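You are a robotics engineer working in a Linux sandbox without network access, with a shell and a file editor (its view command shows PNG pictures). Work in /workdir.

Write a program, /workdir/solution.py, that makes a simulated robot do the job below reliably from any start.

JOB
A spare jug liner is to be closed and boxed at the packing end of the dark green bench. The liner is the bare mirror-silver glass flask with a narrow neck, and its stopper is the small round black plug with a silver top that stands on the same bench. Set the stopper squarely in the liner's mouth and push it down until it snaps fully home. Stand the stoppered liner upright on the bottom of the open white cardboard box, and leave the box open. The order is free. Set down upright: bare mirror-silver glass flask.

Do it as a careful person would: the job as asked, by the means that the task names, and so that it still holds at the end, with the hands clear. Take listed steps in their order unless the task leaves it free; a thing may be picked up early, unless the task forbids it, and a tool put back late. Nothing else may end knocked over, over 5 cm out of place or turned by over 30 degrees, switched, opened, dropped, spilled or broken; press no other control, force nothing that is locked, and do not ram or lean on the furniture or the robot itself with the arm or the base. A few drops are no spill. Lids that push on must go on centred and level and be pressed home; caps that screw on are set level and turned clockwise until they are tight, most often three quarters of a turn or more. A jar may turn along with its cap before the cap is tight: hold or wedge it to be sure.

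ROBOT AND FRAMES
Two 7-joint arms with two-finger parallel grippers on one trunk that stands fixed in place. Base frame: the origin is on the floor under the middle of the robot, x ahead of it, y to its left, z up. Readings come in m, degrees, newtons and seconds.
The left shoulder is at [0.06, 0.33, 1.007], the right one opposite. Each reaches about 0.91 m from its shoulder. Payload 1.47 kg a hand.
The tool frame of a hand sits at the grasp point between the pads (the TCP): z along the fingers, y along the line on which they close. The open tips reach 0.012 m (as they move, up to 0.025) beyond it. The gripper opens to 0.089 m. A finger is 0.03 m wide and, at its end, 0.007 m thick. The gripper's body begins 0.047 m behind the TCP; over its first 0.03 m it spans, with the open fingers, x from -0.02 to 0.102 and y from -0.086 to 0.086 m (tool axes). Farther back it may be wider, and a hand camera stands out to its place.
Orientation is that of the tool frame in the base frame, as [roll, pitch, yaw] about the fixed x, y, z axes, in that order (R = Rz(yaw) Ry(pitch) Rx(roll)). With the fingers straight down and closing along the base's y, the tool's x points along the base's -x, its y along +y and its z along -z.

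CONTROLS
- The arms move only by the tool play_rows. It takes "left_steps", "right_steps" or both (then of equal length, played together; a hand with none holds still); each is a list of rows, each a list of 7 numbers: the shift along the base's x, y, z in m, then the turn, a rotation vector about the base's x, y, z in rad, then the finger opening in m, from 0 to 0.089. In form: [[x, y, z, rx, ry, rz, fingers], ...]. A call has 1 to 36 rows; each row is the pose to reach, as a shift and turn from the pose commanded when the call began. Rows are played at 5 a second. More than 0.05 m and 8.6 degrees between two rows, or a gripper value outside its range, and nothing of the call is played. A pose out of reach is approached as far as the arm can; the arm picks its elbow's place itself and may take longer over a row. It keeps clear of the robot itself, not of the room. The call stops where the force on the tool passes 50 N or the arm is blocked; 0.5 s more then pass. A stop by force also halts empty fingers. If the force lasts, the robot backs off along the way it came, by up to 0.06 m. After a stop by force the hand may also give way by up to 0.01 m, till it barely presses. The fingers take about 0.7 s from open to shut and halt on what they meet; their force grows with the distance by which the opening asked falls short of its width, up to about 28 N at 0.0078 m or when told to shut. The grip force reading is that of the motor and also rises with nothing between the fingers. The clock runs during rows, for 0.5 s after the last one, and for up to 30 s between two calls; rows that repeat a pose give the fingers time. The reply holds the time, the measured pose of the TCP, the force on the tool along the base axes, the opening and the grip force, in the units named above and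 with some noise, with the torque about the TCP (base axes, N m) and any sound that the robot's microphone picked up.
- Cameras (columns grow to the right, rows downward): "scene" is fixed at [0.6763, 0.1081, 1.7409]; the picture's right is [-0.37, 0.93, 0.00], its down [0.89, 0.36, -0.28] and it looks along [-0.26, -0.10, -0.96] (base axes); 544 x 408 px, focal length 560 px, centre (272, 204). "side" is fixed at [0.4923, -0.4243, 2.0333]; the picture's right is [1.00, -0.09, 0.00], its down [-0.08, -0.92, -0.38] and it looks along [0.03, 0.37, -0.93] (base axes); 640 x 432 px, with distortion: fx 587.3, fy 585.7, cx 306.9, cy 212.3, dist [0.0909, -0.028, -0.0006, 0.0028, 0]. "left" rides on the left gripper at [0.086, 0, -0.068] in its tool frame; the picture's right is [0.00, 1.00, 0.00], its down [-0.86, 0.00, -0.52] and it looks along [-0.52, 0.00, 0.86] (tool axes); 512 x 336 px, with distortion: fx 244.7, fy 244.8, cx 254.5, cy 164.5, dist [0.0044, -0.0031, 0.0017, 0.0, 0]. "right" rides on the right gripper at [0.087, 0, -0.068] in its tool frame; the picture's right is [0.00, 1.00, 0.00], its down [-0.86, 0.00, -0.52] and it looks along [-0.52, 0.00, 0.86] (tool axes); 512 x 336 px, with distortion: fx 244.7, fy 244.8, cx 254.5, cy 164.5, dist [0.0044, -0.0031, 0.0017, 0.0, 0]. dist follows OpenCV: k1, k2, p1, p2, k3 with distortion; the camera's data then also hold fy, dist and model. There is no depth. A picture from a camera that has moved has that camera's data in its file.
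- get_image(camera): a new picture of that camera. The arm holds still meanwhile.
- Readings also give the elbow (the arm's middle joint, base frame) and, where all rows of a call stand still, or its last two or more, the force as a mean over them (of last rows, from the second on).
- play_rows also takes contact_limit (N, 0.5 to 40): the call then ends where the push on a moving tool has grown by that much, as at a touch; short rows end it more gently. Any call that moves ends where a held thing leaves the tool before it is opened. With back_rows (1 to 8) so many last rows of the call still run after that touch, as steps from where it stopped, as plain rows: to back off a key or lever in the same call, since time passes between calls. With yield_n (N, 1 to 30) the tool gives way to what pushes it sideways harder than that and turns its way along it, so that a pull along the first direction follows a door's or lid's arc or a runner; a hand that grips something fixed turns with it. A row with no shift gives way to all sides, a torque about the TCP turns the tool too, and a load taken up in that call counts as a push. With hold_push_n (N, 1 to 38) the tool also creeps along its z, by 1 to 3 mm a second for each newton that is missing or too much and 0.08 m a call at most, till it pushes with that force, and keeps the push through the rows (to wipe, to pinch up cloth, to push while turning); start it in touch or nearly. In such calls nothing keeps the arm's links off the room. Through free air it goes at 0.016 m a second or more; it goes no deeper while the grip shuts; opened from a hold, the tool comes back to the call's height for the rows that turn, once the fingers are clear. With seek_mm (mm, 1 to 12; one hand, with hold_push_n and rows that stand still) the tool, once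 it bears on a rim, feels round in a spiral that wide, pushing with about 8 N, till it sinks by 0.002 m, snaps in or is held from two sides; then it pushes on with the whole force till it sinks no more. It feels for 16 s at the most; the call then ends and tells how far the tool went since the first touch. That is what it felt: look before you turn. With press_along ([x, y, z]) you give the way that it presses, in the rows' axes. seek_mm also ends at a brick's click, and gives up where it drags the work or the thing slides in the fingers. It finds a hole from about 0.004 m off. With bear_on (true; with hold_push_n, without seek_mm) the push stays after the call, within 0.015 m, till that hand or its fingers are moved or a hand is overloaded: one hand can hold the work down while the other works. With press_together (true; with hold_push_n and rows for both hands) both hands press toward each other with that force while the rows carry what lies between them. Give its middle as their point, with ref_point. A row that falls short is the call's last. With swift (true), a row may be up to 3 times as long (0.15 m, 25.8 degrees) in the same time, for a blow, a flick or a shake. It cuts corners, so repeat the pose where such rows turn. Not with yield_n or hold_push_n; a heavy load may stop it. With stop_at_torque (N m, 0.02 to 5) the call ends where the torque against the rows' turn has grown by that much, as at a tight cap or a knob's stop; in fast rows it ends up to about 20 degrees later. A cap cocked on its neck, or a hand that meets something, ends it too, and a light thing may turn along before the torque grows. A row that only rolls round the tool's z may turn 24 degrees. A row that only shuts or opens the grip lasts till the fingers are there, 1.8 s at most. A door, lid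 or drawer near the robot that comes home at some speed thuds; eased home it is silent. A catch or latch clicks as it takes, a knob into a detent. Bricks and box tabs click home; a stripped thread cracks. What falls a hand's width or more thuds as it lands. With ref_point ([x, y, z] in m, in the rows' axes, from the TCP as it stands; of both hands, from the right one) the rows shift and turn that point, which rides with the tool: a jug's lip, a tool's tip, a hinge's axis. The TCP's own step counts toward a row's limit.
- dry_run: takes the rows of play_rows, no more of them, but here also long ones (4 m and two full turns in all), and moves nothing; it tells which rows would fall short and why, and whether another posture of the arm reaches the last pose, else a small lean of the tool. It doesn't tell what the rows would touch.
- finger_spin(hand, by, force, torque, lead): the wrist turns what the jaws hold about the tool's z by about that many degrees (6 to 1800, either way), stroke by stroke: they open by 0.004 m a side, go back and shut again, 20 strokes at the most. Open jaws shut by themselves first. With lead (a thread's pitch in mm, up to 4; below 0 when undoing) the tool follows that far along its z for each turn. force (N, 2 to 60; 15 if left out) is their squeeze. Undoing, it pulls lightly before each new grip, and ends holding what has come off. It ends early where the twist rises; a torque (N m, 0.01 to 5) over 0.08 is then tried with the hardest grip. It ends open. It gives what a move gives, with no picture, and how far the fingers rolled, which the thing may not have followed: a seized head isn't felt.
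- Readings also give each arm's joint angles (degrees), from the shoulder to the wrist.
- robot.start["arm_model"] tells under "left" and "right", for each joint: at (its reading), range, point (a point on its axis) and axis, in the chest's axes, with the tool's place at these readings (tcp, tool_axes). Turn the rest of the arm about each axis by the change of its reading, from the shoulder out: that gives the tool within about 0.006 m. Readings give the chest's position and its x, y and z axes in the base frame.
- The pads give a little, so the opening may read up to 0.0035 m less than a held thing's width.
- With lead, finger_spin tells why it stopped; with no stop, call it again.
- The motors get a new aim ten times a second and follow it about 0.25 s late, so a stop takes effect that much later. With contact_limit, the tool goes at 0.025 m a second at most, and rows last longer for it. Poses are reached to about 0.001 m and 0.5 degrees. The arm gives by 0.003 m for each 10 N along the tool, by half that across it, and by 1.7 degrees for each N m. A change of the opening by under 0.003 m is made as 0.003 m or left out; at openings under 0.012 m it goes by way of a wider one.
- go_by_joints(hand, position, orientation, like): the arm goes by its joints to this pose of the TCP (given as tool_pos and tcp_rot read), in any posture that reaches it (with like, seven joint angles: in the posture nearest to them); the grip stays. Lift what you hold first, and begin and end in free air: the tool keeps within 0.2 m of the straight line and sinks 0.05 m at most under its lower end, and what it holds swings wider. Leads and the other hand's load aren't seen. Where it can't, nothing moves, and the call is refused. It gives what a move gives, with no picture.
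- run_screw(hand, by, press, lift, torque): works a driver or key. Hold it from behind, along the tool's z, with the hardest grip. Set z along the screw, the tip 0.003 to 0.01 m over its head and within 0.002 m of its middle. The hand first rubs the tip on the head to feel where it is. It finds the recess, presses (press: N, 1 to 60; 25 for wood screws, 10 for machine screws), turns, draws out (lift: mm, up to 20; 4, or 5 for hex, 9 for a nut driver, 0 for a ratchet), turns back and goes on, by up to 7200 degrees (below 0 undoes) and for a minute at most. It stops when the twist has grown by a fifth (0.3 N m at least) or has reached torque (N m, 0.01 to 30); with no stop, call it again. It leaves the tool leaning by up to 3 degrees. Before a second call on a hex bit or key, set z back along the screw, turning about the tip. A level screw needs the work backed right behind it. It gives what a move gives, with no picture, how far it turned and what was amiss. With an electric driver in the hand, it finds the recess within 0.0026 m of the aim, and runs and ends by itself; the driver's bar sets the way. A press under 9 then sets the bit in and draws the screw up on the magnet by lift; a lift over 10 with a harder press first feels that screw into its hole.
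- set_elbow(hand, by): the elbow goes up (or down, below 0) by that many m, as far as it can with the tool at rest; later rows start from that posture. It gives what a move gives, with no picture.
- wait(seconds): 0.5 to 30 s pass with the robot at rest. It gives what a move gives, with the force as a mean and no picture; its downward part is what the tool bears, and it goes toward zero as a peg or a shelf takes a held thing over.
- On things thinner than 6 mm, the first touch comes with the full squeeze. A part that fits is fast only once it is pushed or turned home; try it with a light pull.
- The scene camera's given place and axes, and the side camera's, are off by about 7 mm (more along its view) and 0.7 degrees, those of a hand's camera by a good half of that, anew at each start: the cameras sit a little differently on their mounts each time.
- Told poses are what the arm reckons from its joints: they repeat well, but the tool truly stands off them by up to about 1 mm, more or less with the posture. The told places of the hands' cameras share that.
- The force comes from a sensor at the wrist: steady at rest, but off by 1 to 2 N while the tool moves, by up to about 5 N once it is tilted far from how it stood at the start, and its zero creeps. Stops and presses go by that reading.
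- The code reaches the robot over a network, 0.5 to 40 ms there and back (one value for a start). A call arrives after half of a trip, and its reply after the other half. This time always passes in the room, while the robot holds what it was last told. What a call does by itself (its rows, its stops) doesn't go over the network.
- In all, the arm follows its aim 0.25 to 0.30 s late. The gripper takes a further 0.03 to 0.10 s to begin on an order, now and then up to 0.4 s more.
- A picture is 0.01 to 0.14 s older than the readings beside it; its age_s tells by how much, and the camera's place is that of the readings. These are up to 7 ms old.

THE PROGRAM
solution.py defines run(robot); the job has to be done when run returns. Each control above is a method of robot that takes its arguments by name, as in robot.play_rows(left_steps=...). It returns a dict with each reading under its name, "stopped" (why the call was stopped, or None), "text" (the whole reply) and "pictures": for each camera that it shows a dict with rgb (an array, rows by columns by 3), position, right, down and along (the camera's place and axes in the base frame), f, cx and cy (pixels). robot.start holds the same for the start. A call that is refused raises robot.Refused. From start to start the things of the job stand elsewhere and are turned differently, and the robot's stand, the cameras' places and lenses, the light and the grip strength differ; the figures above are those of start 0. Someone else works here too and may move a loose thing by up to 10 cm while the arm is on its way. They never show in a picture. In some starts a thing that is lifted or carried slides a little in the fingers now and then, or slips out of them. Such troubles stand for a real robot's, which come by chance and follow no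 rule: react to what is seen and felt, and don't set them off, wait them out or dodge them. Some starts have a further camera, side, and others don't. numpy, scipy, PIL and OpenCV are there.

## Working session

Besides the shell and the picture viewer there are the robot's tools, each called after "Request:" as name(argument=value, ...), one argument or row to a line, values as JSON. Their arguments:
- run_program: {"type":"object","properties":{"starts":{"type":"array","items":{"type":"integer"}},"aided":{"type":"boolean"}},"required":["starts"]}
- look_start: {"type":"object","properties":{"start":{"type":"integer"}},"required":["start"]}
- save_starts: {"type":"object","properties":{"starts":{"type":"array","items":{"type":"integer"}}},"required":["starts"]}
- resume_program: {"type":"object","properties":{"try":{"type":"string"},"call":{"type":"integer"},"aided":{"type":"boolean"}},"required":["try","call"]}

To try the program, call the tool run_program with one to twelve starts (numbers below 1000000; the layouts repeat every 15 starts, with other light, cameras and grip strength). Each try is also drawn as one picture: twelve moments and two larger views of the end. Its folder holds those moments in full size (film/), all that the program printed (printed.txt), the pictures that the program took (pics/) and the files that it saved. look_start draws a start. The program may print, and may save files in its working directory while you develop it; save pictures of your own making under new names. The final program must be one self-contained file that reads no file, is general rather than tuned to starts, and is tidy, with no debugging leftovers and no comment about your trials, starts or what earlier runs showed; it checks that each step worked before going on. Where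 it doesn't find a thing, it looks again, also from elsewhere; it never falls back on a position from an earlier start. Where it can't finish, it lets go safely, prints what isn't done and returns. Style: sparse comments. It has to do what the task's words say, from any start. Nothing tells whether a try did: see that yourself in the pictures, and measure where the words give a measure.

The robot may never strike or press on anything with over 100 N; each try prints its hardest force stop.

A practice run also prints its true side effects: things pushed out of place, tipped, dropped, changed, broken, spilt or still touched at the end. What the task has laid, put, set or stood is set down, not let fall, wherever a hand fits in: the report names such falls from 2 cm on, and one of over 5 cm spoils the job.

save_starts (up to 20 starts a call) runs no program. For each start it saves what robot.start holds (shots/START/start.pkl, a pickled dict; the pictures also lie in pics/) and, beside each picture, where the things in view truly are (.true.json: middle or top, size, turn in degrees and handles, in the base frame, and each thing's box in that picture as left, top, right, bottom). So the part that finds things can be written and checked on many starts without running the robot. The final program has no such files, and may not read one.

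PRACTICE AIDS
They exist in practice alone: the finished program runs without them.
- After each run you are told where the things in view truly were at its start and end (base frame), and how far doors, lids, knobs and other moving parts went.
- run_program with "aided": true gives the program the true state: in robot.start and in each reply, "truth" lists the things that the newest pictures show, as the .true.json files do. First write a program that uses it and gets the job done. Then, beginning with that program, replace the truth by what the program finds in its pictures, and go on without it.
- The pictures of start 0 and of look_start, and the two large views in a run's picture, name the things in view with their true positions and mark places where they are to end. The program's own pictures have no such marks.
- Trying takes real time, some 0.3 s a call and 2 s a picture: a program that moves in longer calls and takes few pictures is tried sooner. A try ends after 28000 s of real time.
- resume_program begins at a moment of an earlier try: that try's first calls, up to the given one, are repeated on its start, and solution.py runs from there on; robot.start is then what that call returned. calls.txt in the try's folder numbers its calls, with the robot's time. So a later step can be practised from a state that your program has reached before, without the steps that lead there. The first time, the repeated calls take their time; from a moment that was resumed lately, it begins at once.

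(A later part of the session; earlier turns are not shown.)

Request:
run_program(
  starts=[143,144,145,146,147,148,149,150,151,152,153,154],
)

```text
start 143: the program ran to its end; ended at 175 s after 95 calls; force stops 0; side effects: none; picture: runs/084_start143/film.png
truly, at the start (base frame, m): bare glass liner middle [0.583, 0.077, 0.825], turned 167.0 degrees; gift box top [0.729, -0.223, 0.753], turned 99.0 degrees; jug box back flap middle [0.641, -0.237, 1.002], turned to 25.0 degrees (shut -90.0, open 35.0); jug box right flap middle [0.711, -0.108, 0.993], turned to 40.0 degrees (shut -90.0, open 40.0); jug stopper middle [0.6, 0.24, 0.777], turned -90.0 degrees; jug box middle [0.729, -0.223, 0.859], turned 99.0 degrees; jug box left flap middle [0.747, -0.338, 0.993], turned to 40.0 degrees (shut -90.0, open 40.0)
truly, at the end (base frame, m): bare glass liner middle [0.728, -0.222, 0.828], turned 33.0 degrees; jug box back flap middle [0.641, -0.237, 1.002], turned to 25.0 degrees (shut -90.0, open 35.0); jug box left flap middle [0.747, -0.338, 0.993], turned to 40.0 degrees (shut -90.0, open 40.0)
truly, parts that move: jug box back flap turns from -90 (shut) to 35 (open) degrees: 25 at the start, 25 to 25 on the way, 25 at the end; jug box right flap turns from -90 (shut) to 40 (open) degrees: 40 at the start, 40 to 40 on the way, 40 at the end; jug box left flap turns from -90 (shut) to 40 (open) degrees: 40 at the start, 40 to 40 on the way, 40 at the end; jug box front flap turns from -90 (shut) to 35 (open) degrees: 35 at the start, 35 to 35 on the way, 35 at the end
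Done: the stoppered liner stands upright in the open box.

start 144: the program ran to its end; ended at 187 s after 96 calls; force stops 0; side effects: none; picture: runs/084_start144/film.png
truly, at the start (base frame, m): bare glass liner middle [0.553, 0.019, 0.825], turned -6.0 degrees; gift box top [0.675, -0.176, 0.753], turned -72.0 degrees; jug box front flap middle [0.585, -0.205, 0.998], turned to 35.0 degrees (shut -90.0, open 35.0); jug box left flap middle [0.639, -0.065, 0.993], turned to 40.0 degrees (shut -90.0, open 40.0); jug box right flap middle [0.711, -0.287, 0.993], turned to 40.0 degrees (shut -90.0, open 40.0); jug box back flap middle [0.759, -0.149, 1.002], turned to 25.0 degrees (shut -90.0, open 35.0); jug stopper middle [0.6, 0.24, 0.777], turned -90.0 degrees; jug box middle [0.675, -0.176, 0.859], turned -72.0 degrees
truly, at the end (base frame, m): bare glass liner middle [0.674, -0.175, 0.828], turned -177.0 degrees; gift box top [0.675, -0.176, 0.753], turned -72.0 degrees; jug box front flap middle [0.585, -0.205, 0.998], turned to 35.0 degrees (shut -90.0, open 35.0); jug box right flap middle [0.711, -0.287, 0.993], turned to 40.0 degrees (shut -90.0, open 40.0); jug box left flap middle [0.639, -0.065, 0.993], turned to 40.0 degrees (shut -90.0, open 40.0); jug stopper middle [0.674, -0.175, 0.919], turned -44.0 degrees
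truly, parts that move: jug box front flap turns from -90 (shut) to 35 (open) degrees: 35 at the start, 35 to 35 on the way, 35 at the end; jug box left flap turns from -90 (shut) to 40 (open) degrees: 40 at the start, 40 to 40 on the way, 40 at the end; jug box right flap turns from -90 (shut) to 40 (open) degrees: 40 at the start, 40 to 40 on the way, 40 at the end; jug box back flap turns from -90 (shut) to 35 (open) degrees: 25 at the start, 25 to 25 on the way, 25 at the end
Done: the stoppered liner stands upright in the open box.

start 145: the program ran to its end; ended at 166 s after 92 calls; force stops 0; side effects: none; picture: runs/084_start145/film.png
truly, at the start (base frame, m): bare glass liner middle [0.592, 0.069, 0.825], turned -108.0 degrees; gift box top [0.702, -0.226, 0.753], turned -22.0 degrees; jug box left flap middle [0.594, -0.183, 0.993], turned to 40.0 degrees (shut -90.0, open 40.0); jug stopper middle [0.6, 0.24, 0.777], turned -90.0 degrees; jug box front flap middle [0.668, -0.314, 0.998], turned to 35.0 degrees (shut -90.0, open 35.0); jug box back flap middle [0.735, -0.144, 1.002], turned to 25.0 degrees (shut -90.0, open 35.0); silicone seal ring middle [0.748, 0.381, 0.922], turned -127.0 degrees; vacuum jug middle [0.743, 0.366, 0.852], turned 70.0 degrees; vacuum jug's liner middle [0.748, 0.381, 0.844], turned -127.0 degrees; leak test card middle [0.73, 0.2, 0.75], turned -93.0 degrees
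truly, at the end (base frame, m): bare glass liner middle [0.704, -0.224, 0.828], turned 179.0 degrees; gift box top [0.702, -0.226, 0.753], turned -22.0 degrees; jug box left flap middle [0.594, -0.183, 0.993], turned to 40.0 degrees (shut -90.0, open 40.0); jug box front flap middle [0.668, -0.314, 0.998], turned to 35.0 degrees (shut -90.0, open 35.0); jug stopper middle [0.704, -0.224, 0.919], turned -143.0 degrees
truly, parts that move: jug box left flap turns from -90 (shut) to 40 (open) degrees: 40 at the start, 40 to 40 on the way, 40 at the end; jug box front flap turns from -90 (shut) to 35 (open) degrees: 35 at the start, 35 to 35 on the way, 35 at the end; jug box back flap turns from -90 (shut) to 35 (open) degrees: 25 at the start, 25 to 25 on the way, 25 at the end; jug box right flap turns from -90 (shut) to 40 (open) degrees: 40 at the start, 40 to 40 on the way, 40 at the end
Done: the stoppered liner stands upright in the open box.

start 146: the program ran to its end; ended at 197 s after 112 calls; force stops 0; side effects: none; picture: runs/084_start146/film.png
truly, at the start (base frame, m): bare glass liner middle [0.546, -0.02, 0.825], turned 167.0 degrees; gift box top [0.646, -0.279, 0.753], turned 81.0 degrees; jug box back flap middle [0.558, -0.265, 1.002], turned to 25.0 degrees (shut -90.0, open 35.0); jug box right flap middle [0.665, -0.164, 0.993], turned to 40.0 degrees (shut -90.0, open 40.0); jug box left flap middle [0.627, -0.394, 0.993], turned to 40.0 degrees (shut -90.0, open 40.0); jug stopper middle [0.6, 0.19, 0.777], turned -90.0 degrees; jug box middle [0.646, -0.279, 0.859], turned 81.0 degrees; jug box front flap middle [0.739, -0.294, 0.998], turned to 35.0 degrees (shut -90.0, open 35.0)
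truly, at the end (base frame, m): bare glass liner middle [0.646, -0.277, 0.828], turned -10.0 degrees; jug box back flap middle [0.558, -0.265, 1.002], turned to 25.0 degrees (shut -90.0, open 35.0); jug box left flap middle [0.627, -0.394, 0.993], turned to 40.0 degrees (shut -90.0, open 40.0); jug stopper middle [0.646, -0.277, 0.919], turned 87.0 degrees; jug box right flap middle [0.665, -0.164, 0.993], turned to 40.0 degrees (shut -90.0, open 40.0); jug box front flap middle [0.739, -0.294, 0.998], turned to 35.0 degrees (shut -90.0, open 35.0); jug box middle [0.646, -0.279, 0.859], turned 81.0 degrees
truly, parts that move: jug box back flap turns from -90 (shut) to 35 (open) degrees: 25 at the start, 25 to 25 on the way, 25 at the end; jug box right flap turns from -90 (shut) to 40 (open) degrees: 40 at the start, 40 to 40 on the way, 40 at the end; jug box left flap turns from -90 (shut) to 40 (open) degrees: 40 at the start, 40 to 40 on the way, 40 at the end; jug box front flap turns from -90 (shut) to 35 (open) degrees: 35 at the start, 35 to 35 on the way, 35 at the end
Done: the stoppered liner stands upright in the open box.

start 147: the program ran to its end; ended at 177 s after 94 calls; force stops 0; side effects: none; picture: runs/084_start147/film.png
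truly, at the start (base frame, m): bare glass liner middle [0.564, 0.005, 0.825], turned 118.0 degrees; gift box top [0.617, -0.202, 0.753], turned 161.0 degrees; jug box right flap middle [0.507, -0.165, 0.993], turned to 40.0 degrees (shut -90.0, open 40.0); jug box back flap middle [0.588, -0.286, 1.002], turned to 25.0 degrees (shut -90.0, open 35.0); jug box front flap middle [0.647, -0.113, 0.998], turned to 35.0 degrees (shut -90.0, open 35.0); jug box middle [0.617, -0.202, 0.859], turned 161.0 degrees; jug box left flap middle [0.727, -0.24, 0.993], turned to 40.0 degrees (shut -90.0, open 40.0); jug stopper middle [0.6, 0.14, 0.777], turned -90.0 degrees
truly, at the end (base frame, m): bare glass liner middle [0.614, -0.202, 0.828], turned -173.0 degrees; jug box right flap middle [0.507, -0.165, 0.993], turned to 40.0 degrees (shut -90.0, open 40.0); jug box back flap middle [0.588, -0.286, 1.002], turned to 25.0 degrees (shut -90.0, open 35.0); jug stopper middle [0.614, -0.202, 0.919], turned -34.0 degrees; jug box front flap middle [0.647, -0.113, 0.998], turned to 35.0 degrees (shut -90.0, open 35.0); jug box left flap middle [0.727, -0.24, 0.993], turned to 40.0 degrees (shut -90.0, open 40.0); jug box middle [0.617, -0.202, 0.859], turned 161.0 degrees; silicone seal ring middle [0.699, 0.428, 0.923], turned 50.0 degrees
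truly, parts that move: jug box right flap turns from -90 (shut) to 40 (open) degrees: 40 at the start, 40 to 40 on the way, 40 at the end; jug box back flap turns from -90 (shut) to 35 (open) degrees: 25 at the start, 25 to 25 on the way, 25 at the end; jug box front flap turns from -90 (shut) to 35 (open) degrees: 35 at the start, 35 to 35 on the way, 35 at the end; jug box left flap turns from -90 (shut) to 40 (open) degrees: 40 at the start, 40 to 40 on the way, 40 at the end
Done: the stoppered liner stands upright in the open box.

start 148: the program ran to its end; ended at 146 s after 83 calls; force stops 0; side effects: none; picture: runs/084_start148/film.png
truly, at the start (base frame, m): bare glass liner middle [0.6, -0.054, 0.825], turned -125.0 degrees; gift box top [0.598, -0.309, 0.753], turned -133.0 degrees; jug box front flap middle [0.529, -0.245, 0.998], turned to 35.0 degrees (shut -90.0, open 35.0); jug box right flap middle [0.518, -0.394, 0.993], turned to 40.0 degrees (shut -90.0, open 40.0); jug box back flap middle [0.662, -0.37, 1.002], turned to 25.0 degrees (shut -90.0, open 35.0); jug box left flap middle [0.678, -0.224, 0.993], turned to 40.0 degrees (shut -90.0, open 40.0); jug box middle [0.598, -0.309, 0.859], turned -133.0 degrees; jug stopper middle [0.55, 0.14, 0.777], turned -90.0 degrees; silicone seal ring middle [0.698, 0.281, 0.922], turned -127.0 degrees; vacuum jug middle [0.693, 0.266, 0.852], turned 70.0 degrees
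truly, at the end (base frame, m): bare glass liner middle [0.6, -0.31, 0.828], turned -150.0 degrees; gift box top [0.598, -0.309, 0.753], turned -133.0 degrees; jug box right flap middle [0.518, -0.394, 0.993], turned to 40.0 degrees (shut -90.0, open 40.0); jug box front flap middle [0.529, -0.245, 0.998], turned to 35.0 degrees (shut -90.0, open 35.0); jug stopper middle [0.6, -0.31, 0.919], turned -117.0 degrees; jug box back flap middle [0.662, -0.37, 1.002], turned to 25.0 degrees (shut -90.0, open 35.0); jug box left flap middle [0.678, -0.224, 0.993], turned to 40.0 degrees (shut -90.0, open 40.0); silicone seal ring middle [0.649, 0.428, 0.923], turned 50.0 degrees; jug box middle [0.598, -0.309, 0.859], turned -133.0 degrees; silicone seal ring middle [0.698, 0.281, 0.922], turned -127.0 degrees; vacuum jug middle [0.658, 0.415, 0.852], turned 125.0 degrees
truly, parts that move: jug box front flap turns from -90 (shut) to 35 (open) degrees: 35 at the start, 35 to 35 on the way, 35 at the end; jug box right flap turns from -90 (shut) to 40 (open) degrees: 40 at the start, 40 to 40 on the way, 40 at the end; jug box back flap turns from -90 (shut) to 35 (open) degrees: 25 at the start, 25 to 25 on the way, 25 at the end; jug box left flap turns from -90 (shut) to 40 (open) degrees: 40 at the start, 40 to 40 on the way, 40 at the end
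Done: the stoppered liner stands upright in the open box.

start 149: the program ran to its end; ended at 184 s after 100 calls; force stops 0; side effects: none; picture: runs/084_start149/film.png
truly, at the start (base frame, m): bare glass liner middle [0.601, 0.069, 0.825], turned -100.0 degrees; gift box top [0.689, -0.237, 0.753], turned 180.0 degrees; jug box right flap middle [0.572, -0.236, 0.993], turned to 40.0 degrees (shut -90.0, open 40.0); jug box front flap middle [0.689, -0.143, 0.998], turned to 35.0 degrees (shut -90.0, open 35.0); jug box back flap middle [0.689, -0.326, 1.002], turned to 25.0 degrees (shut -90.0, open 35.0); jug stopper middle [0.6, 0.19, 0.777], turned -90.0 degrees; jug box middle [0.689, -0.237, 0.859], turned 180.0 degrees
truly, at the end (base frame, m): bare glass liner middle [0.689, -0.239, 0.828], turned -113.0 degrees; gift box top [0.689, -0.237, 0.753], turned 180.0 degrees; jug box right flap middle [0.572, -0.236, 0.993], turned to 40.0 degrees (shut -90.0, open 40.0); jug box back flap middle [0.689, -0.326, 1.002], turned to 25.0 degrees (shut -90.0, open 35.0); jug stopper middle [0.689, -0.239, 0.919], turned -98.0 degrees; jug box front flap middle [0.689, -0.143, 0.998], turned to 35.0 degrees (shut -90.0, open 35.0)
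truly, parts that move: jug box right flap turns from -90 (shut) to 40 (open) degrees: 40 at the start, 40 to 40 on the way, 40 at the end; jug box front flap turns from -90 (shut) to 35 (open) degrees: 35 at the start, 35 to 35 on the way, 35 at the end; jug box back flap turns from -90 (shut) to 35 (open) degrees: 25 at the start, 25 to 25 on the way, 25 at the end; jug box left flap turns from -90 (shut) to 40 (open) degrees: 40 at the start, 40 to 40 on the way, 40 at the end
Done: the stoppered liner stands upright in the open box.

start 150: the program ran to its end; ended at 178 s after 93 calls; force stops 0; side effects: none; picture: runs/084_start150/film.png
truly, at the start (base frame, m): bare glass liner middle [0.611, 0.119, 0.825], turned -22.0 degrees; gift box top [0.606, -0.138, 0.753], turned 128.0 degrees; jug box right flap middle [0.534, -0.047, 0.993], turned to 40.0 degrees (shut -90.0, open 40.0); jug box back flap middle [0.536, -0.193, 1.002], turned to 25.0 degrees (shut -90.0, open 35.0); jug box front flap middle [0.68, -0.08, 0.998], turned to 35.0 degrees (shut -90.0, open 35.0); jug box left flap middle [0.678, -0.23, 0.993], turned to 40.0 degrees (shut -90.0, open 40.0); jug box middle [0.606, -0.138, 0.859], turned 128.0 degrees
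truly, at the end (base frame, m): bare glass liner middle [0.604, -0.141, 0.828], turned 18.0 degrees; gift box top [0.606, -0.138, 0.753], turned 128.0 degrees; jug box back flap middle [0.536, -0.193, 1.002], turned to 25.0 degrees (shut -90.0, open 35.0); jug box right flap middle [0.534, -0.047, 0.993], turned to 40.0 degrees (shut -90.0, open 40.0); jug box left flap middle [0.678, -0.23, 0.993], turned to 40.0 degrees (shut -90.0, open 40.0); jug stopper middle [0.604, -0.141, 0.919], turned -50.0 degrees
truly, parts that move: jug box right flap turns from -90 (shut) to 40 (open) degrees: 40 at the start, 40 to 40 on the way, 40 at the end; jug box back flap turns from -90 (shut) to 35 (open) degrees: 25 at the start, 25 to 25 on the way, 25 at the end; jug box front flap turns from -90 (shut) to 35 (open) degrees: 35 at the start, 35 to 35 on the way, 35 at the end; jug box left flap turns from -90 (shut) to 40 (open) degrees: 40 at the start, 40 to 40 on the way, 40 at the end
Done: the stoppered liner stands upright in the open box.

start 151: the program ran to its end; ended at 164 s after 93 calls; force stops 0; side effects: none; picture: runs/084_start151/film.png
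truly, at the start (base frame, m): bare glass liner middle [0.608, 0.018, 0.825], turned -176.0 degrees; gift box top [0.693, -0.263, 0.753], turned -120.0 degrees; jug box front flap middle [0.611, -0.216, 0.998], turned to 35.0 degrees (shut -90.0, open 35.0); jug box right flap middle [0.635, -0.364, 0.993], turned to 40.0 degrees (shut -90.0, open 40.0); jug box left flap middle [0.751, -0.162, 0.993], turned to 40.0 degrees (shut -90.0, open 40.0); jug box middle [0.693, -0.263, 0.859], turned -120.0 degrees; jug box back flap middle [0.77, -0.307, 1.002], turned to 25.0 degrees (shut -90.0, open 35.0); jug stopper middle [0.6, 0.14, 0.777], turned -90.0 degrees
truly, at the end (base frame, m): bare glass liner middle [0.692, -0.263, 0.828], turned -172.0 degrees; gift box top [0.693, -0.263, 0.753], turned -120.0 degrees; jug box front flap middle [0.611, -0.216, 0.998], turned to 35.0 degrees (shut -90.0, open 35.0); jug box right flap middle [0.635, -0.364, 0.993], turned to 40.0 degrees (shut -90.0, open 40.0); jug stopper middle [0.692, -0.263, 0.919], turned -82.0 degrees; silicone seal ring middle [0.699, 0.428, 0.923], turned 50.0 degrees
truly, parts that move: jug box front flap turns from -90 (shut) to 35 (open) degrees: 35 at the start, 35 to 35 on the way, 35 at the end; jug box right flap turns from -90 (shut) to 40 (open) degrees: 40 at the start, 40 to 40 on the way, 40 at the end; jug box left flap turns from -90 (shut) to 40 (open) degrees: 40 at the start, 40 to 40 on the way, 40 at the end; jug box back flap turns from -90 (shut) to 35 (open) degrees: 25 at the start, 25 to 25 on the way, 25 at the end
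Done: the stoppered liner stands upright in the open box.

start 152: the program ran to its end; ended at 175 s after 94 calls; force stops 0; side effects: none; picture: runs/084_start152/film.png
truly, at the start (base frame, m): bare glass liner middle [0.552, 0.036, 0.825], turned -81.0 degrees; gift box top [0.685, -0.228, 0.753], turned 160.0 degrees; jug box right flap middle [0.575, -0.189, 0.993], turned to 40.0 degrees (shut -90.0, open 40.0); jug stopper middle [0.6, 0.24, 0.777], turned -90.0 degrees; jug box back flap middle [0.655, -0.312, 1.002], turned to 25.0 degrees (shut -90.0, open 35.0); jug box front flap middle [0.717, -0.139, 0.998], turned to 35.0 degrees (shut -90.0, open 35.0); silicone seal ring middle [0.748, 0.381, 0.922], turned -127.0 degrees; vacuum jug middle [0.743, 0.366, 0.852], turned 70.0 degrees; leak test card middle [0.73, 0.2, 0.75], turned -93.0 degrees; vacuum jug's liner middle [0.748, 0.381, 0.844], turned -127.0 degrees; jug box middle [0.685, -0.228, 0.859], turned 160.0 degrees
truly, at the end (base frame, m): bare glass liner middle [0.686, -0.227, 0.828], turned 147.0 degrees; gift box top [0.685, -0.228, 0.753], turned 160.0 degrees; jug box right flap middle [0.575, -0.189, 0.993], turned to 40.0 degrees (shut -90.0, open 40.0); jug box back flap middle [0.655, -0.312, 1.002], turned to 25.0 degrees (shut -90.0, open 35.0); jug stopper middle [0.686, -0.227, 0.919], turned 131.0 degrees
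truly, parts that move: jug box right flap turns from -90 (shut) to 40 (open) degrees: 40 at the start, 40 to 40 on the way, 40 at the end; jug box back flap turns from -90 (shut) to 35 (open) degrees: 25 at the start, 25 to 25 on the way, 25 at the end; jug box front flap turns from -90 (shut) to 35 (open) degrees: 35 at the start, 35 to 35 on the way, 35 at the end; jug box left flap turns from -90 (shut) to 40 (open) degrees: 40 at the start, 40 to 40 on the way, 40 at the end
Done: the stoppered liner stands upright in the open box.

start 153: the program ran to its end; ended at 191 s after 96 calls; force stops 0; side effects: none; picture: runs/084_start153/film.png
truly, at the start (base frame, m): bare glass liner middle [0.576, 0.051, 0.825], turned -152.0 degrees; gift box top [0.596, -0.22, 0.753], turned -74.0 degrees; jug box front flap middle [0.505, -0.246, 0.998], turned to 35.0 degrees (shut -90.0, open 35.0); jug box left flap middle [0.564, -0.108, 0.993], turned to 40.0 degrees (shut -90.0, open 40.0); jug box right flap middle [0.628, -0.332, 0.993], turned to 40.0 degrees (shut -90.0, open 40.0); jug box back flap middle [0.681, -0.196, 1.002], turned to 25.0 degrees (shut -90.0, open 35.0); jug box middle [0.596, -0.22, 0.859], turned -74.0 degrees; jug stopper middle [0.6, 0.19, 0.777], turned -90.0 degrees; silicone seal ring middle [0.748, 0.331, 0.922], turned -127.0 degrees; vacuum jug middle [0.743, 0.316, 0.852], turned 70.0 degrees; vacuum jug's liner middle [0.748, 0.331, 0.844], turned -127.0 degrees; leak test card middle [0.73, 0.15, 0.75], turned -93.0 degrees; silicone seal ring middle [0.699, 0.478, 0.923], turned 50.0 degrees; vacuum jug middle [0.708, 0.465, 0.852], turned 125.0 degrees
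truly, at the end (base frame, m): bare glass liner middle [0.596, -0.218, 0.828], turned -42.0 degrees; gift box top [0.596, -0.22, 0.753], turned -74.0 degrees; jug box front flap middle [0.505, -0.246, 0.998], turned to 35.0 degrees (shut -90.0, open 35.0); jug box right flap middle [0.628, -0.332, 0.993], turned to 40.0 degrees (shut -90.0, open 40.0); jug box left flap middle [0.564, -0.108, 0.993], turned to 40.0 degrees (shut -90.0, open 40.0); jug stopper middle [0.596, -0.218, 0.919], turned 6.0 degrees; jug box back flap middle [0.681, -0.196, 1.002], turned to 25.0 degrees (shut -90.0, open 35.0); jug box middle [0.596, -0.22, 0.859], turned -74.0 degrees
truly, parts that move: jug box front flap turns from -90 (shut) to 35 (open) degrees: 35 at the start, 35 to 35 on the way, 35 at the end; jug box left flap turns from -90 (shut) to 40 (open) degrees: 40 at the start, 40 to 40 on the way, 40 at the end; jug box right flap turns from -90 (shut) to 40 (open) degrees: 40 at the start, 40 to 40 on the way, 40 at the end; jug box back flap turns from -90 (shut) to 35 (open) degrees: 25 at the start, 25 to 25 on the way, 25 at the end
Done: the stoppered liner stands upright in the open box.

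start 154: the program ran to its end; ended at 186 s after 95 calls; force stops 0; side effects: none; picture: runs/084_start154/film.png
truly, at the start (base frame, m): bare glass liner middle [0.565, 0.014, 0.825], turned 3.0 degrees; gift box top [0.538, -0.24, 0.753], turned -70.0 degrees; jug box front flap middle [0.45, -0.272, 0.998], turned to 35.0 degrees (shut -90.0, open 35.0); jug box left flap middle [0.498, -0.13, 0.993], turned to 40.0 degrees (shut -90.0, open 40.0); jug box back flap middle [0.621, -0.21, 1.002], turned to 25.0 degrees (shut -90.0, open 35.0); jug box right flap middle [0.578, -0.35, 0.993], turned to 40.0 degrees (shut -90.0, open 40.0); jug stopper middle [0.55, 0.19, 0.777], turned -90.0 degrees; jug box middle [0.538, -0.24, 0.859], turned -70.0 degrees; silicone seal ring middle [0.698, 0.331, 0.922], turned -127.0 degrees; vacuum jug middle [0.693, 0.316, 0.852], turned 70.0 degrees; silicone seal ring middle [0.649, 0.478, 0.923], turned 50.0 degrees; vacuum jug's liner middle [0.698, 0.331, 0.844], turned -127.0 degrees; vacuum jug middle [0.658, 0.465, 0.852], turned 125.0 degrees; vacuum jug's liner middle [0.649, 0.478, 0.845], turned 50.0 degrees; leak test card middle [0.68, 0.15, 0.75], turned -93.0 degrees
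truly, at the end (base frame, m): bare glass liner middle [0.537, -0.238, 0.828], turned 99.0 degrees; gift box top [0.538, -0.24, 0.753], turned -70.0 degrees; jug box front flap middle [0.45, -0.272, 0.998], turned to 35.0 degrees (shut -90.0, open 35.0); jug box right flap middle [0.578, -0.35, 0.993], turned to 40.0 degrees (shut -90.0, open 40.0); jug box left flap middle [0.498, -0.13, 0.993], turned to 40.0 degrees (shut -90.0, open 40.0); jug stopper middle [0.537, -0.238, 0.919], turned 5.0 degrees; jug box back flap middle [0.621, -0.209, 1.002], turned to 25.0 degrees (shut -90.0, open 35.0); jug box middle [0.538, -0.24, 0.859], turned -70.0 degrees; silicone seal ring middle [0.649, 0.478, 0.923], turned 50.0 degrees; silicone seal ring middle [0.698, 0.331, 0.922], turned -127.0 degrees
truly, parts that move: jug box front flap turns from -90 (shut) to 35 (open) degrees: 35 at the start, 35 to 35 on the way, 35 at the end; jug box left flap turns from -90 (shut) to 40 (open) degrees: 40 at the start, 40 to 40 on the way, 40 at the end; jug box back flap turns from -90 (shut) to 35 (open) degrees: 25 at the start, 25 to 25 on the way, 25 at the end; jug box right flap turns from -90 (shut) to 40 (open) degrees: 40 at the start, 40 to 40 on the way, 40 at the end
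Done: the stoppered liner stands upright in the open box.
```

```bash
cd /workdir && ls runs/084_start143/pics | grep png | tail -3; cp runs/084_start143/pics/$(ls runs/084_start143/pics | grep png | tail -1) /tmp/last143.png; cmp solution.py old/final_d.py && echo same; sed -n 75,400p src/e_see.py; cat src/f_find.py
```

```text
102_right.png
106_right.png
112_right.png
same
class Round:
    """Outlines of a round thing. `place` turns the fitted values into its foot and its axes."""

    def __init__(self, parts, rings, place):
        self.parts, self.rings, self.place = parts, rings, place

    def points(self, values, marks):
        foot, axes = self.place(values)
        return foot + marks @ axes.T

    def outline(self, values, view):
        """Pairs of nearby marks on the visible outlines, and the sign of each edge."""
        pixels = [view.project(self.points(values, circles(part))).astype(np.float32) for part, _ in self.parts]
        hulls = [cv2.convexHull(p, returnPoints=False)[:, 0] for p in pixels]
        foot, axes = self.place(values)
        from_top = (view.position - foot) @ axes[:, 2] > 0
        first, second, signs = [], [], []
        for index, (part, sign) in enumerate(self.parts):
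            marks = circles(part)[hulls[index]]
            ahead = np.roll(marks, -1, 0)
            shown = [all(cv2.pointPolygonTest(pixels[k][hulls[k]], tuple(map(float, p)), True) < -3
                         for k in range(len(hulls)) if k != index and ((k < index) == from_top or not self.rings))
                     for p in view.project(self.points(values, (marks + ahead) / 2))]
            first.append(marks[shown])
            second.append(ahead[shown])
            signs.append(np.full(sum(shown), sign))
        for ring, sign in self.rings:
            if unit(view.position - foot - ring[1] * axes[:, 2]) @ axes[:, 2] > 0.15:
                marks = circles([ring])[::-1]
                first.append(marks)
                second.append(np.roll(marks, -1, 0))
                signs.append(np.full(len(marks), sign))
        return np.concatenate(first), np.concatenate(second), np.concatenate(signs)


class Box:
    """Edges of the box. A mark is [plate, along it, up it], in parts of the plate's size."""

    def points(self, values, marks):
        foot, along, up, half, height = (np.array(v)[marks[:, 0].astype(int)] for v in zip(*box_plates(values)))
        return foot + along * (half * marks[:, 1])[:, None] + up * (height * marks[:, 2])[:, None]

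    def outline(self, values, view):
        first, second = [], []
        for plate in range(8):
            lines = [((-1, 0), (1, 0), 10), ((1, 0), (1, 1), 8)] if plate < 4 else \
                [((-1, 0), (1, 0), 12), ((-1, 1), (1, 1), 14), ((1, 0), (1, 1), 5), ((-1, 0), (-1, 1), 5)]
            for a, b, count in lines:
                marks = np.linspace((plate, *a), (plate, *b), count + 3)[1:-1]
                first.append(marks[:-1])
                second.append(marks[1:])
        first, second = np.concatenate(first), np.concatenate(second)
        shown = ~hidden_by_box(self.points(values, (first + second) / 2), view.position, values)
        return first[shown], second[shown], np.zeros(shown.sum())


def hidden_by_box(points, eye, box):
    hidden = np.zeros(points.shape[:-1], bool)
    rays = unit(eye - points)
    for foot, along, up, half, height in box_plates(box):
        normal = np.cross(along, up)
        slope = rays @ normal
        run = (foot - points) @ normal / np.where(np.abs(slope) < 1e-6, 1e-6, slope)
        hit = points + run[..., None] * rays - foot
        on_plate = (np.abs(hit @ along) < half + 0.002) & (np.abs(hit @ up - height / 2) < height / 2 + 0.002)
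        hidden |= on_plate & (run > 0.012)
    return hidden


def trace(shape, values, view):
    """The shape's marks that the view shows, with their pixels, normals and signs."""
    first, second, signs = shape.outline(values, view)
    a, b = (view.project(shape.points(values, marks)) for marks in (first, second))
    keep = view.sees((a + b) / 2)
    return ((first + second) / 2)[keep], ((a + b) / 2)[keep], unit(b - a)[keep, ::-1] * [1, -1], signs[keep]


def nudge(shape, values, views, offsets):
    """The offset values at which the shape's outline lies best on edges."""
    offsets, scores = np.pad(offsets, ((0, 0), (0, len(values) - offsets.shape[1]))), []
    for view in views:
        marks, pixels, normals, signs = trace(shape, values, view)
        if len(marks) >= FEWEST_MARKS:
            slopes = [(view.project(shape.points(values + 1e-4 * step, marks))
                       - view.project(shape.points(values, marks))) / 1e-4 for step in np.eye(len(values))]
            moved = pixels + np.tensordot(offsets, slopes, 1)
            contrast = colour_step(view.sample(moved - 1.5 * normals), view.sample(moved + 1.5 * normals), signs)[1]
            scores.append(np.minimum(contrast, 0.5).mean(1))
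    return values + offsets[sum(scores).argmax()] if scores else values


class Sighting:
    """The edges that a view shows near the outline of a shape."""

    def __init__(self, shape, values, view, reach=2):
        self.shape, self.view = shape, view
        self.marks, self.pixels, self.normals, signs = trace(shape, values, view)
        self.weights = self.hits = np.zeros(0)
        if len(signs):
            offsets, contrast = view.edges(self.pixels, self.normals, signs, reach)
            self.pixels = self.pixels + offsets[:, None] * self.normals
            self.weights = np.clip((contrast - 0.04) / 0.12, 0, 1)
            self.hits = self.weights * (np.abs(offsets) < 1.3)

    def errors(self, values, mount=None):
        pixels = self.view.project(self.shape.points(values, self.marks), mount)
        return np.sum((pixels - self.pixels) * self.normals, 1)


def adjust(errors_at, weights, start, centre, spread, scale):
    """Robust Gauss-Newton on pixel errors, with a Gaussian prior."""
    values = start.copy()
    for _ in range(3):
        errors = errors_at(values)
        slopes = np.column_stack([(errors_at(values + 1e-3 * step) - errors) / 1e-3 for step in np.diag(spread)])
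        trust = 0.25 * weights / (1 + (errors / scale) ** 2) ** 2
        normal = slopes.T @ (slopes * trust[:, None]) + np.eye(len(values))
        values -= spread * np.linalg.solve(normal, slopes.T @ (trust * errors) + (values - centre) / spread)
    return values


def fit(shape, values, spread, views, reaches=(4, 3, 2)):
    """Fit the shape to the views; gives its values and the share of its outline that lies on edges."""
    values, spread = np.array(values, float), np.array(spread, float)
    centre = values.copy()
    for reach in (*reaches, 0):
        found = [Sighting(shape, values, view, reach or 2) for view in views]
        hits = np.concatenate([s.hits for s in found])
        if len(hits) < FEWEST_MARKS:
            return values, 0.0
        if not reach:
            return values, hits.mean()
        values = adjust(lambda v: np.concatenate([s.errors(v) for s in found]),
                        np.concatenate([s.weights for s in found]), values, centre, spread, reach / 2)


def best_fit(fits):
    return max(fits, key=lambda found: found[1])


class Track:
    """The values of a thing for as long as it stays put, and what was believed of them before."""

    def __init__(self, centre, spread):
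        self.centre, self.spread = np.array(centre, float), np.array(spread, float)
        self.values = self.centre.copy()


class Camera:
    """A camera whose mount is estimated together with the things that it has seen."""

    def __init__(self, doubt):
        self.doubt, self.walks = doubt, 0
        self.reset()

    def reset(self):
        self.mount, self.sightings, self.calibrated = np.zeros(6), [], False

    def learn(self, track, sighting):
        self.sightings.append((track, sighting))
        tracks = list(dict.fromkeys(t for t, _ in self.sightings))
        ends = 6 + np.cumsum([len(t.values) for t in tracks])
        parts = {t: slice(end - len(t.values), end) for t, end in zip(tracks, ends)}
        values = np.concatenate([self.mount, *(t.values for t in tracks)])
        centre = np.concatenate([np.zeros(6), *(t.centre for t in tracks)])
        spread = np.concatenate([MOUNT_SPREAD, *(t.spread for t in tracks)])
        weights = np.concatenate([s.weights for _, s in self.sightings])
        for scale in (30, 4, 1.2):
            values = adjust(lambda v: np.concatenate([s.errors(v[parts[t]], v[:6]) for t, s in self.sightings]),
                            weights, values, centre, spread, scale)
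        self.mount[:] = values[:6]
        for t in tracks:
            t.values = values[parts[t]]


def in_hand(tcp, axes):
    def place(grip):
        foot, upright = gripped(grip)
        return tcp + axes @ foot, axes @ upright
    return place


def rim_shape():
    return Round([([RIM], -1)], [(MOUTH, 1)], standing)


def lying_shape():
    return Round([(NECK, 0), (BODY, 0)], [], lying)


def stopper_shape(place=standing):
    return Round([(CAP, 0), (COLLAR, 0), (PLUG, 0)], [(DOME, -1)], place)


# ---------------------------------------------------------------- searching the bench

def lattice(area, cell, height, margin=0):
    xs, ys = (low + cell * np.arange(-margin, round((high - low) / cell) + margin) for low, high in area)
    return np.stack(np.broadcast_arrays(xs[:, None], ys, height), -1)


def edge_layer(view, points):
    """The view laid on a level plane: its edges' strengths and directions, and where it sees."""
    pixels = view.project(points)
    red, green, blue = np.moveaxis(view.sample(pixels), -1, 0)
    grey = (red + green + blue) / 3
    slopes = [dx + 1j * dy for dx, dy in map(np.gradient, (grey, 1.5 * (green - grey)))]
    slope = np.where(np.abs(slopes[0]) > np.abs(slopes[1]), *slopes)
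    contrast = np.abs(slope) / (grey + 0.15)
    seen = ndimage.minimum_filter(view.sees(pixels), 3)
    return seen * contrast ** 2 / (contrast ** 2 + 0.04 ** 2), slope / (np.abs(slope) + 1e-9), seen


def template_scores(view, templates, area, cell, slack):
    """How well each template fits at each place of the area, and what share of it is in view.

    A template has rows of [x, y, height, normal in degrees, sign of the edge].
    """
    margin = int(max(np.abs(t[:, :2]).max() for t in templates) / cell) + 2
    layers, responses = {}, {}
    rows, columns = lattice(area, cell, 0.0).shape[:2]
    scores, shares = np.zeros((2, len(templates), rows, columns), np.float32)
    for template, score, share in zip(templates, scores, shares):
        for x, y, height, normal, sign in template:
            key = (round(height, 2), round(normal / 10) * 10 % (360 if sign else 180), sign)
            if key[0] not in layers:
                layers[key[0]] = edge_layer(view, lattice(area, cell, height, margin))
            strength, direction, seen = layers[key[0]]
            if key not in responses:
                cosine = (direction * np.complex64(np.exp(-1j * np.radians(key[1])))).real
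                aligned = np.square(np.square(np.square(cosine))) * (sign * cosine >= 0)
                responses[key] = cv2.dilate(strength * (aligned - (0.15 if sign else 0.27)),
                                            np.ones((slack, slack), np.uint8))
            i, j = margin + round(x / cell), margin + round(y / cell)
            score += responses[key][i:i + rows, j:j + columns]
            share += seen[i:i + rows, j:j + columns]
        score /= len(template)
        share /= len(template)
    return scores, shares


def search(views, templates, area, cell, slack=1, count=4):
    """The best places for the templates over all views, as (score, template's number, x, y)."""
    total, weight = 0, 0.5
    for view in views:
        scores, shares = template_scores(view, templates, area, cell, slack)
        size = 2 * round(view.doubt / cell) + 1
        blurred = ndimage.maximum_filter(scores, (1, size, size))
        total, weight = total + 0.9 * blurred + 0.1 * scores, weight + shares
    total = total / weight
    best, which = total.max(0), total.argmax(0)
    places, found = lattice(area, cell, 0.0)[..., :2], []
    for _ in range(count):
        index = np.unravel_index(best.argmax(), best.shape)
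        found.append((best[index], which[index], *places[index]))
        best[np.linalg.norm(places - places[index], axis=-1) < 0.04] = -1
    return found


def ring_template(level, rings):
    return np.array([[*(radius * heading(angle) + (level + height) * UP), angle, sign]
                     for (radius, height), sign in rings for angle in np.arange(0, 360, 10.0)])


def lying_template(yaw):
    """The liner on its side, about its mouth."""
    half = np.array([height - LINER_HEIGHT + 1j * radius for radius, height in LINER_OUTLINE])
    corners = np.concatenate([half, half[::-1].conj(), half[:1]]) * np.exp(1j * np.radians(yaw))
    return np.array([[p.real, p.imag, BENCH + 0.05, np.angle(1j * (b - a), deg=True), -1]
                     for a, b in zip(corners, corners[1:])
                     for p in np.linspace(a, b, 2 * round(abs(b - a) / 0.009) + 1)[1::2]])


def box_template(yaw):
    rows = []
    for (foot, along, up, half, height), wall in zip(box_plates([0, 0, yaw, *FLAP_ANGLES])[4:], BOX_WALLS):
        for part, rise in itertools.product(np.linspace(-0.9, 0.9, 7), (0, height)):
            rows.append([*(foot + part * half * along + rise * up), yaw + wall[0], 0])
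    return np.array(rows)


def green_part(view, points):
    """How green these points look; 0 where they are out of view or of another colour."""
    pixels = view.project(points)
    red, green, blue = np.moveaxis(view.sample(pixels), -1, 0)
    return green * (view.sees(pixels) & (green > 1.25 * red) & (green > 1.05 * blue))


def bench_tone(view):
    """How bright the bench looks; 0 if the view shows too little of it."""
    green = green_part(view, lattice(((0.5, 0.8), (-0.3, 0.3)), 0.02, BENCH))
    return np.median(green[green > 0]) if np.count_nonzero(green) >= 20 else 0


def find_edge(views):
    """The x at which the green of the bench begins."""
    points = lattice(((0.36, 0.64), (-0.3, 0.3)), 0.004, BENCH)
    green = np.any([green_part(view, points) > 0 for view in views], 0).mean(1)
    return points[(green > 0.5 * green.max()).argmax(), 0, 0]


def find_jugs(views, box, known):
    """Points of the space over the bench that is black in every view of it; known ones stay while unseen."""
    heights = np.arange(0.02, 0.21, 0.03)
    points = np.stack([lattice(((0.44, 0.95), (-0.6, 0.65)), 0.008, BENCH + height) for height in heights])
    seen_by, clear_in = np.zeros((2, *points.shape[:3]))
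    for view in filter(bench_tone, views):
        black = (view.image.max(2) < 0.55 * bench_tone(view)).astype(np.uint8)
        black = cv2.morphologyEx(black, cv2.MORPH_CLOSE, np.ones((11, 11), np.uint8))
        black = cv2.dilate(black, np.ones((9, 9), np.uint8)).astype(np.float32)
        pixels = view.project(points)
        seen = view.sees(pixels) & ~hidden_by_box(points, view.position, box)
        seen_by += seen
        clear_in += seen & (view.sample(pixels, black) < 0.5)
    kept = known is not None and known.query(points, distance_upper_bound=0.002)[0] < 0.001
    dark = ((seen_by >= 2) | kept) & (clear_in == 0)
    lumps = ndimage.label(dark)[0]
    bulky = np.unique(lumps[ndimage.binary_erosion(dark, np.ones((3, 7, 7)))])
    return points[np.isin(lumps, bulky)]


def find_dark_spot(views, world, barred):
    """The likeliest place of a stopper in any posture: dark in every view, with nothing dark round it."""
    cell = 0.004
    points = lattice(BENCH_AREA, cell, BENCH + 0.03)
    seen_by, dark_in = np.zeros((2, *points.shape[:2]))
    for view in filter(bench_tone, views):
        pixels = view.project(points)
        seen = view.sees(pixels) & ~hidden_by_box(points, view.position, world.box)
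        seen_by += seen
        dark_in += seen & (view.sample(pixels).max(-1) < 0.9 * bench_tone(view)) & (green_part(view, points) == 0)
    radius = cell * np.hypot(*np.ogrid[-14:15, -14:15])
    core, rim = radius < 0.029, np.abs(radius - 0.05) < 0.007
    score = cv2.filter2D((dark_in / np.maximum(seen_by, 2)) ** 2, -1, core / core.sum() - 1.5 * rim / rim.sum())

    def away(place):
        return np.linalg.norm(points[..., :2] - place[:2], axis=-1)

    possible = ((score > 0.12) & (points[..., 0] > world.edge) & (away(world.box) > 0.1)
                & (world.distance(points, ('bench',)) > 0.015) & np.all([away(place) > 0.04 for place in barred], 0))
    merit = score - 0.5 * away(world.liner if world.fallen is None else world.fallen)
    return points[possible][merit[possible].argmax()] if possible.any() else None
```

View /tmp/last143.png

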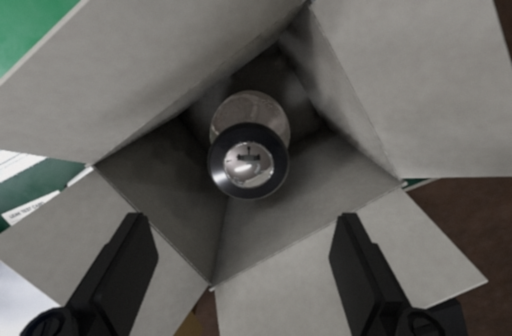

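```bash
cd /workdir && grep -n "open(\|pickle\|truth\|log(\|np.load\|imread\|imwrite" solution.py; grep -c "" solution.py; grep -n "print(" solution.py; python -m pyflakes solution.py 2>/dev/null; cmp solution.py runs/084_start154/solution.py && echo "tested file is final"; grep -h Setback runs/08[34]_*/printed.txt
```

```text
1660
1651:            print(f'Setback: {setback}.')
1656:            print(f'While clearing up: {setback}.')
1658:        print('Done: the stoppered liner stands upright in the open box.')
1660:        print(f'Not done: the liner is not {"" if job.closed else "stoppered and not "}standing in the box.')
tested file is final
Setback: a thing is not where it was seen before.
Setback: the left hand was stopped on its way (None).
```

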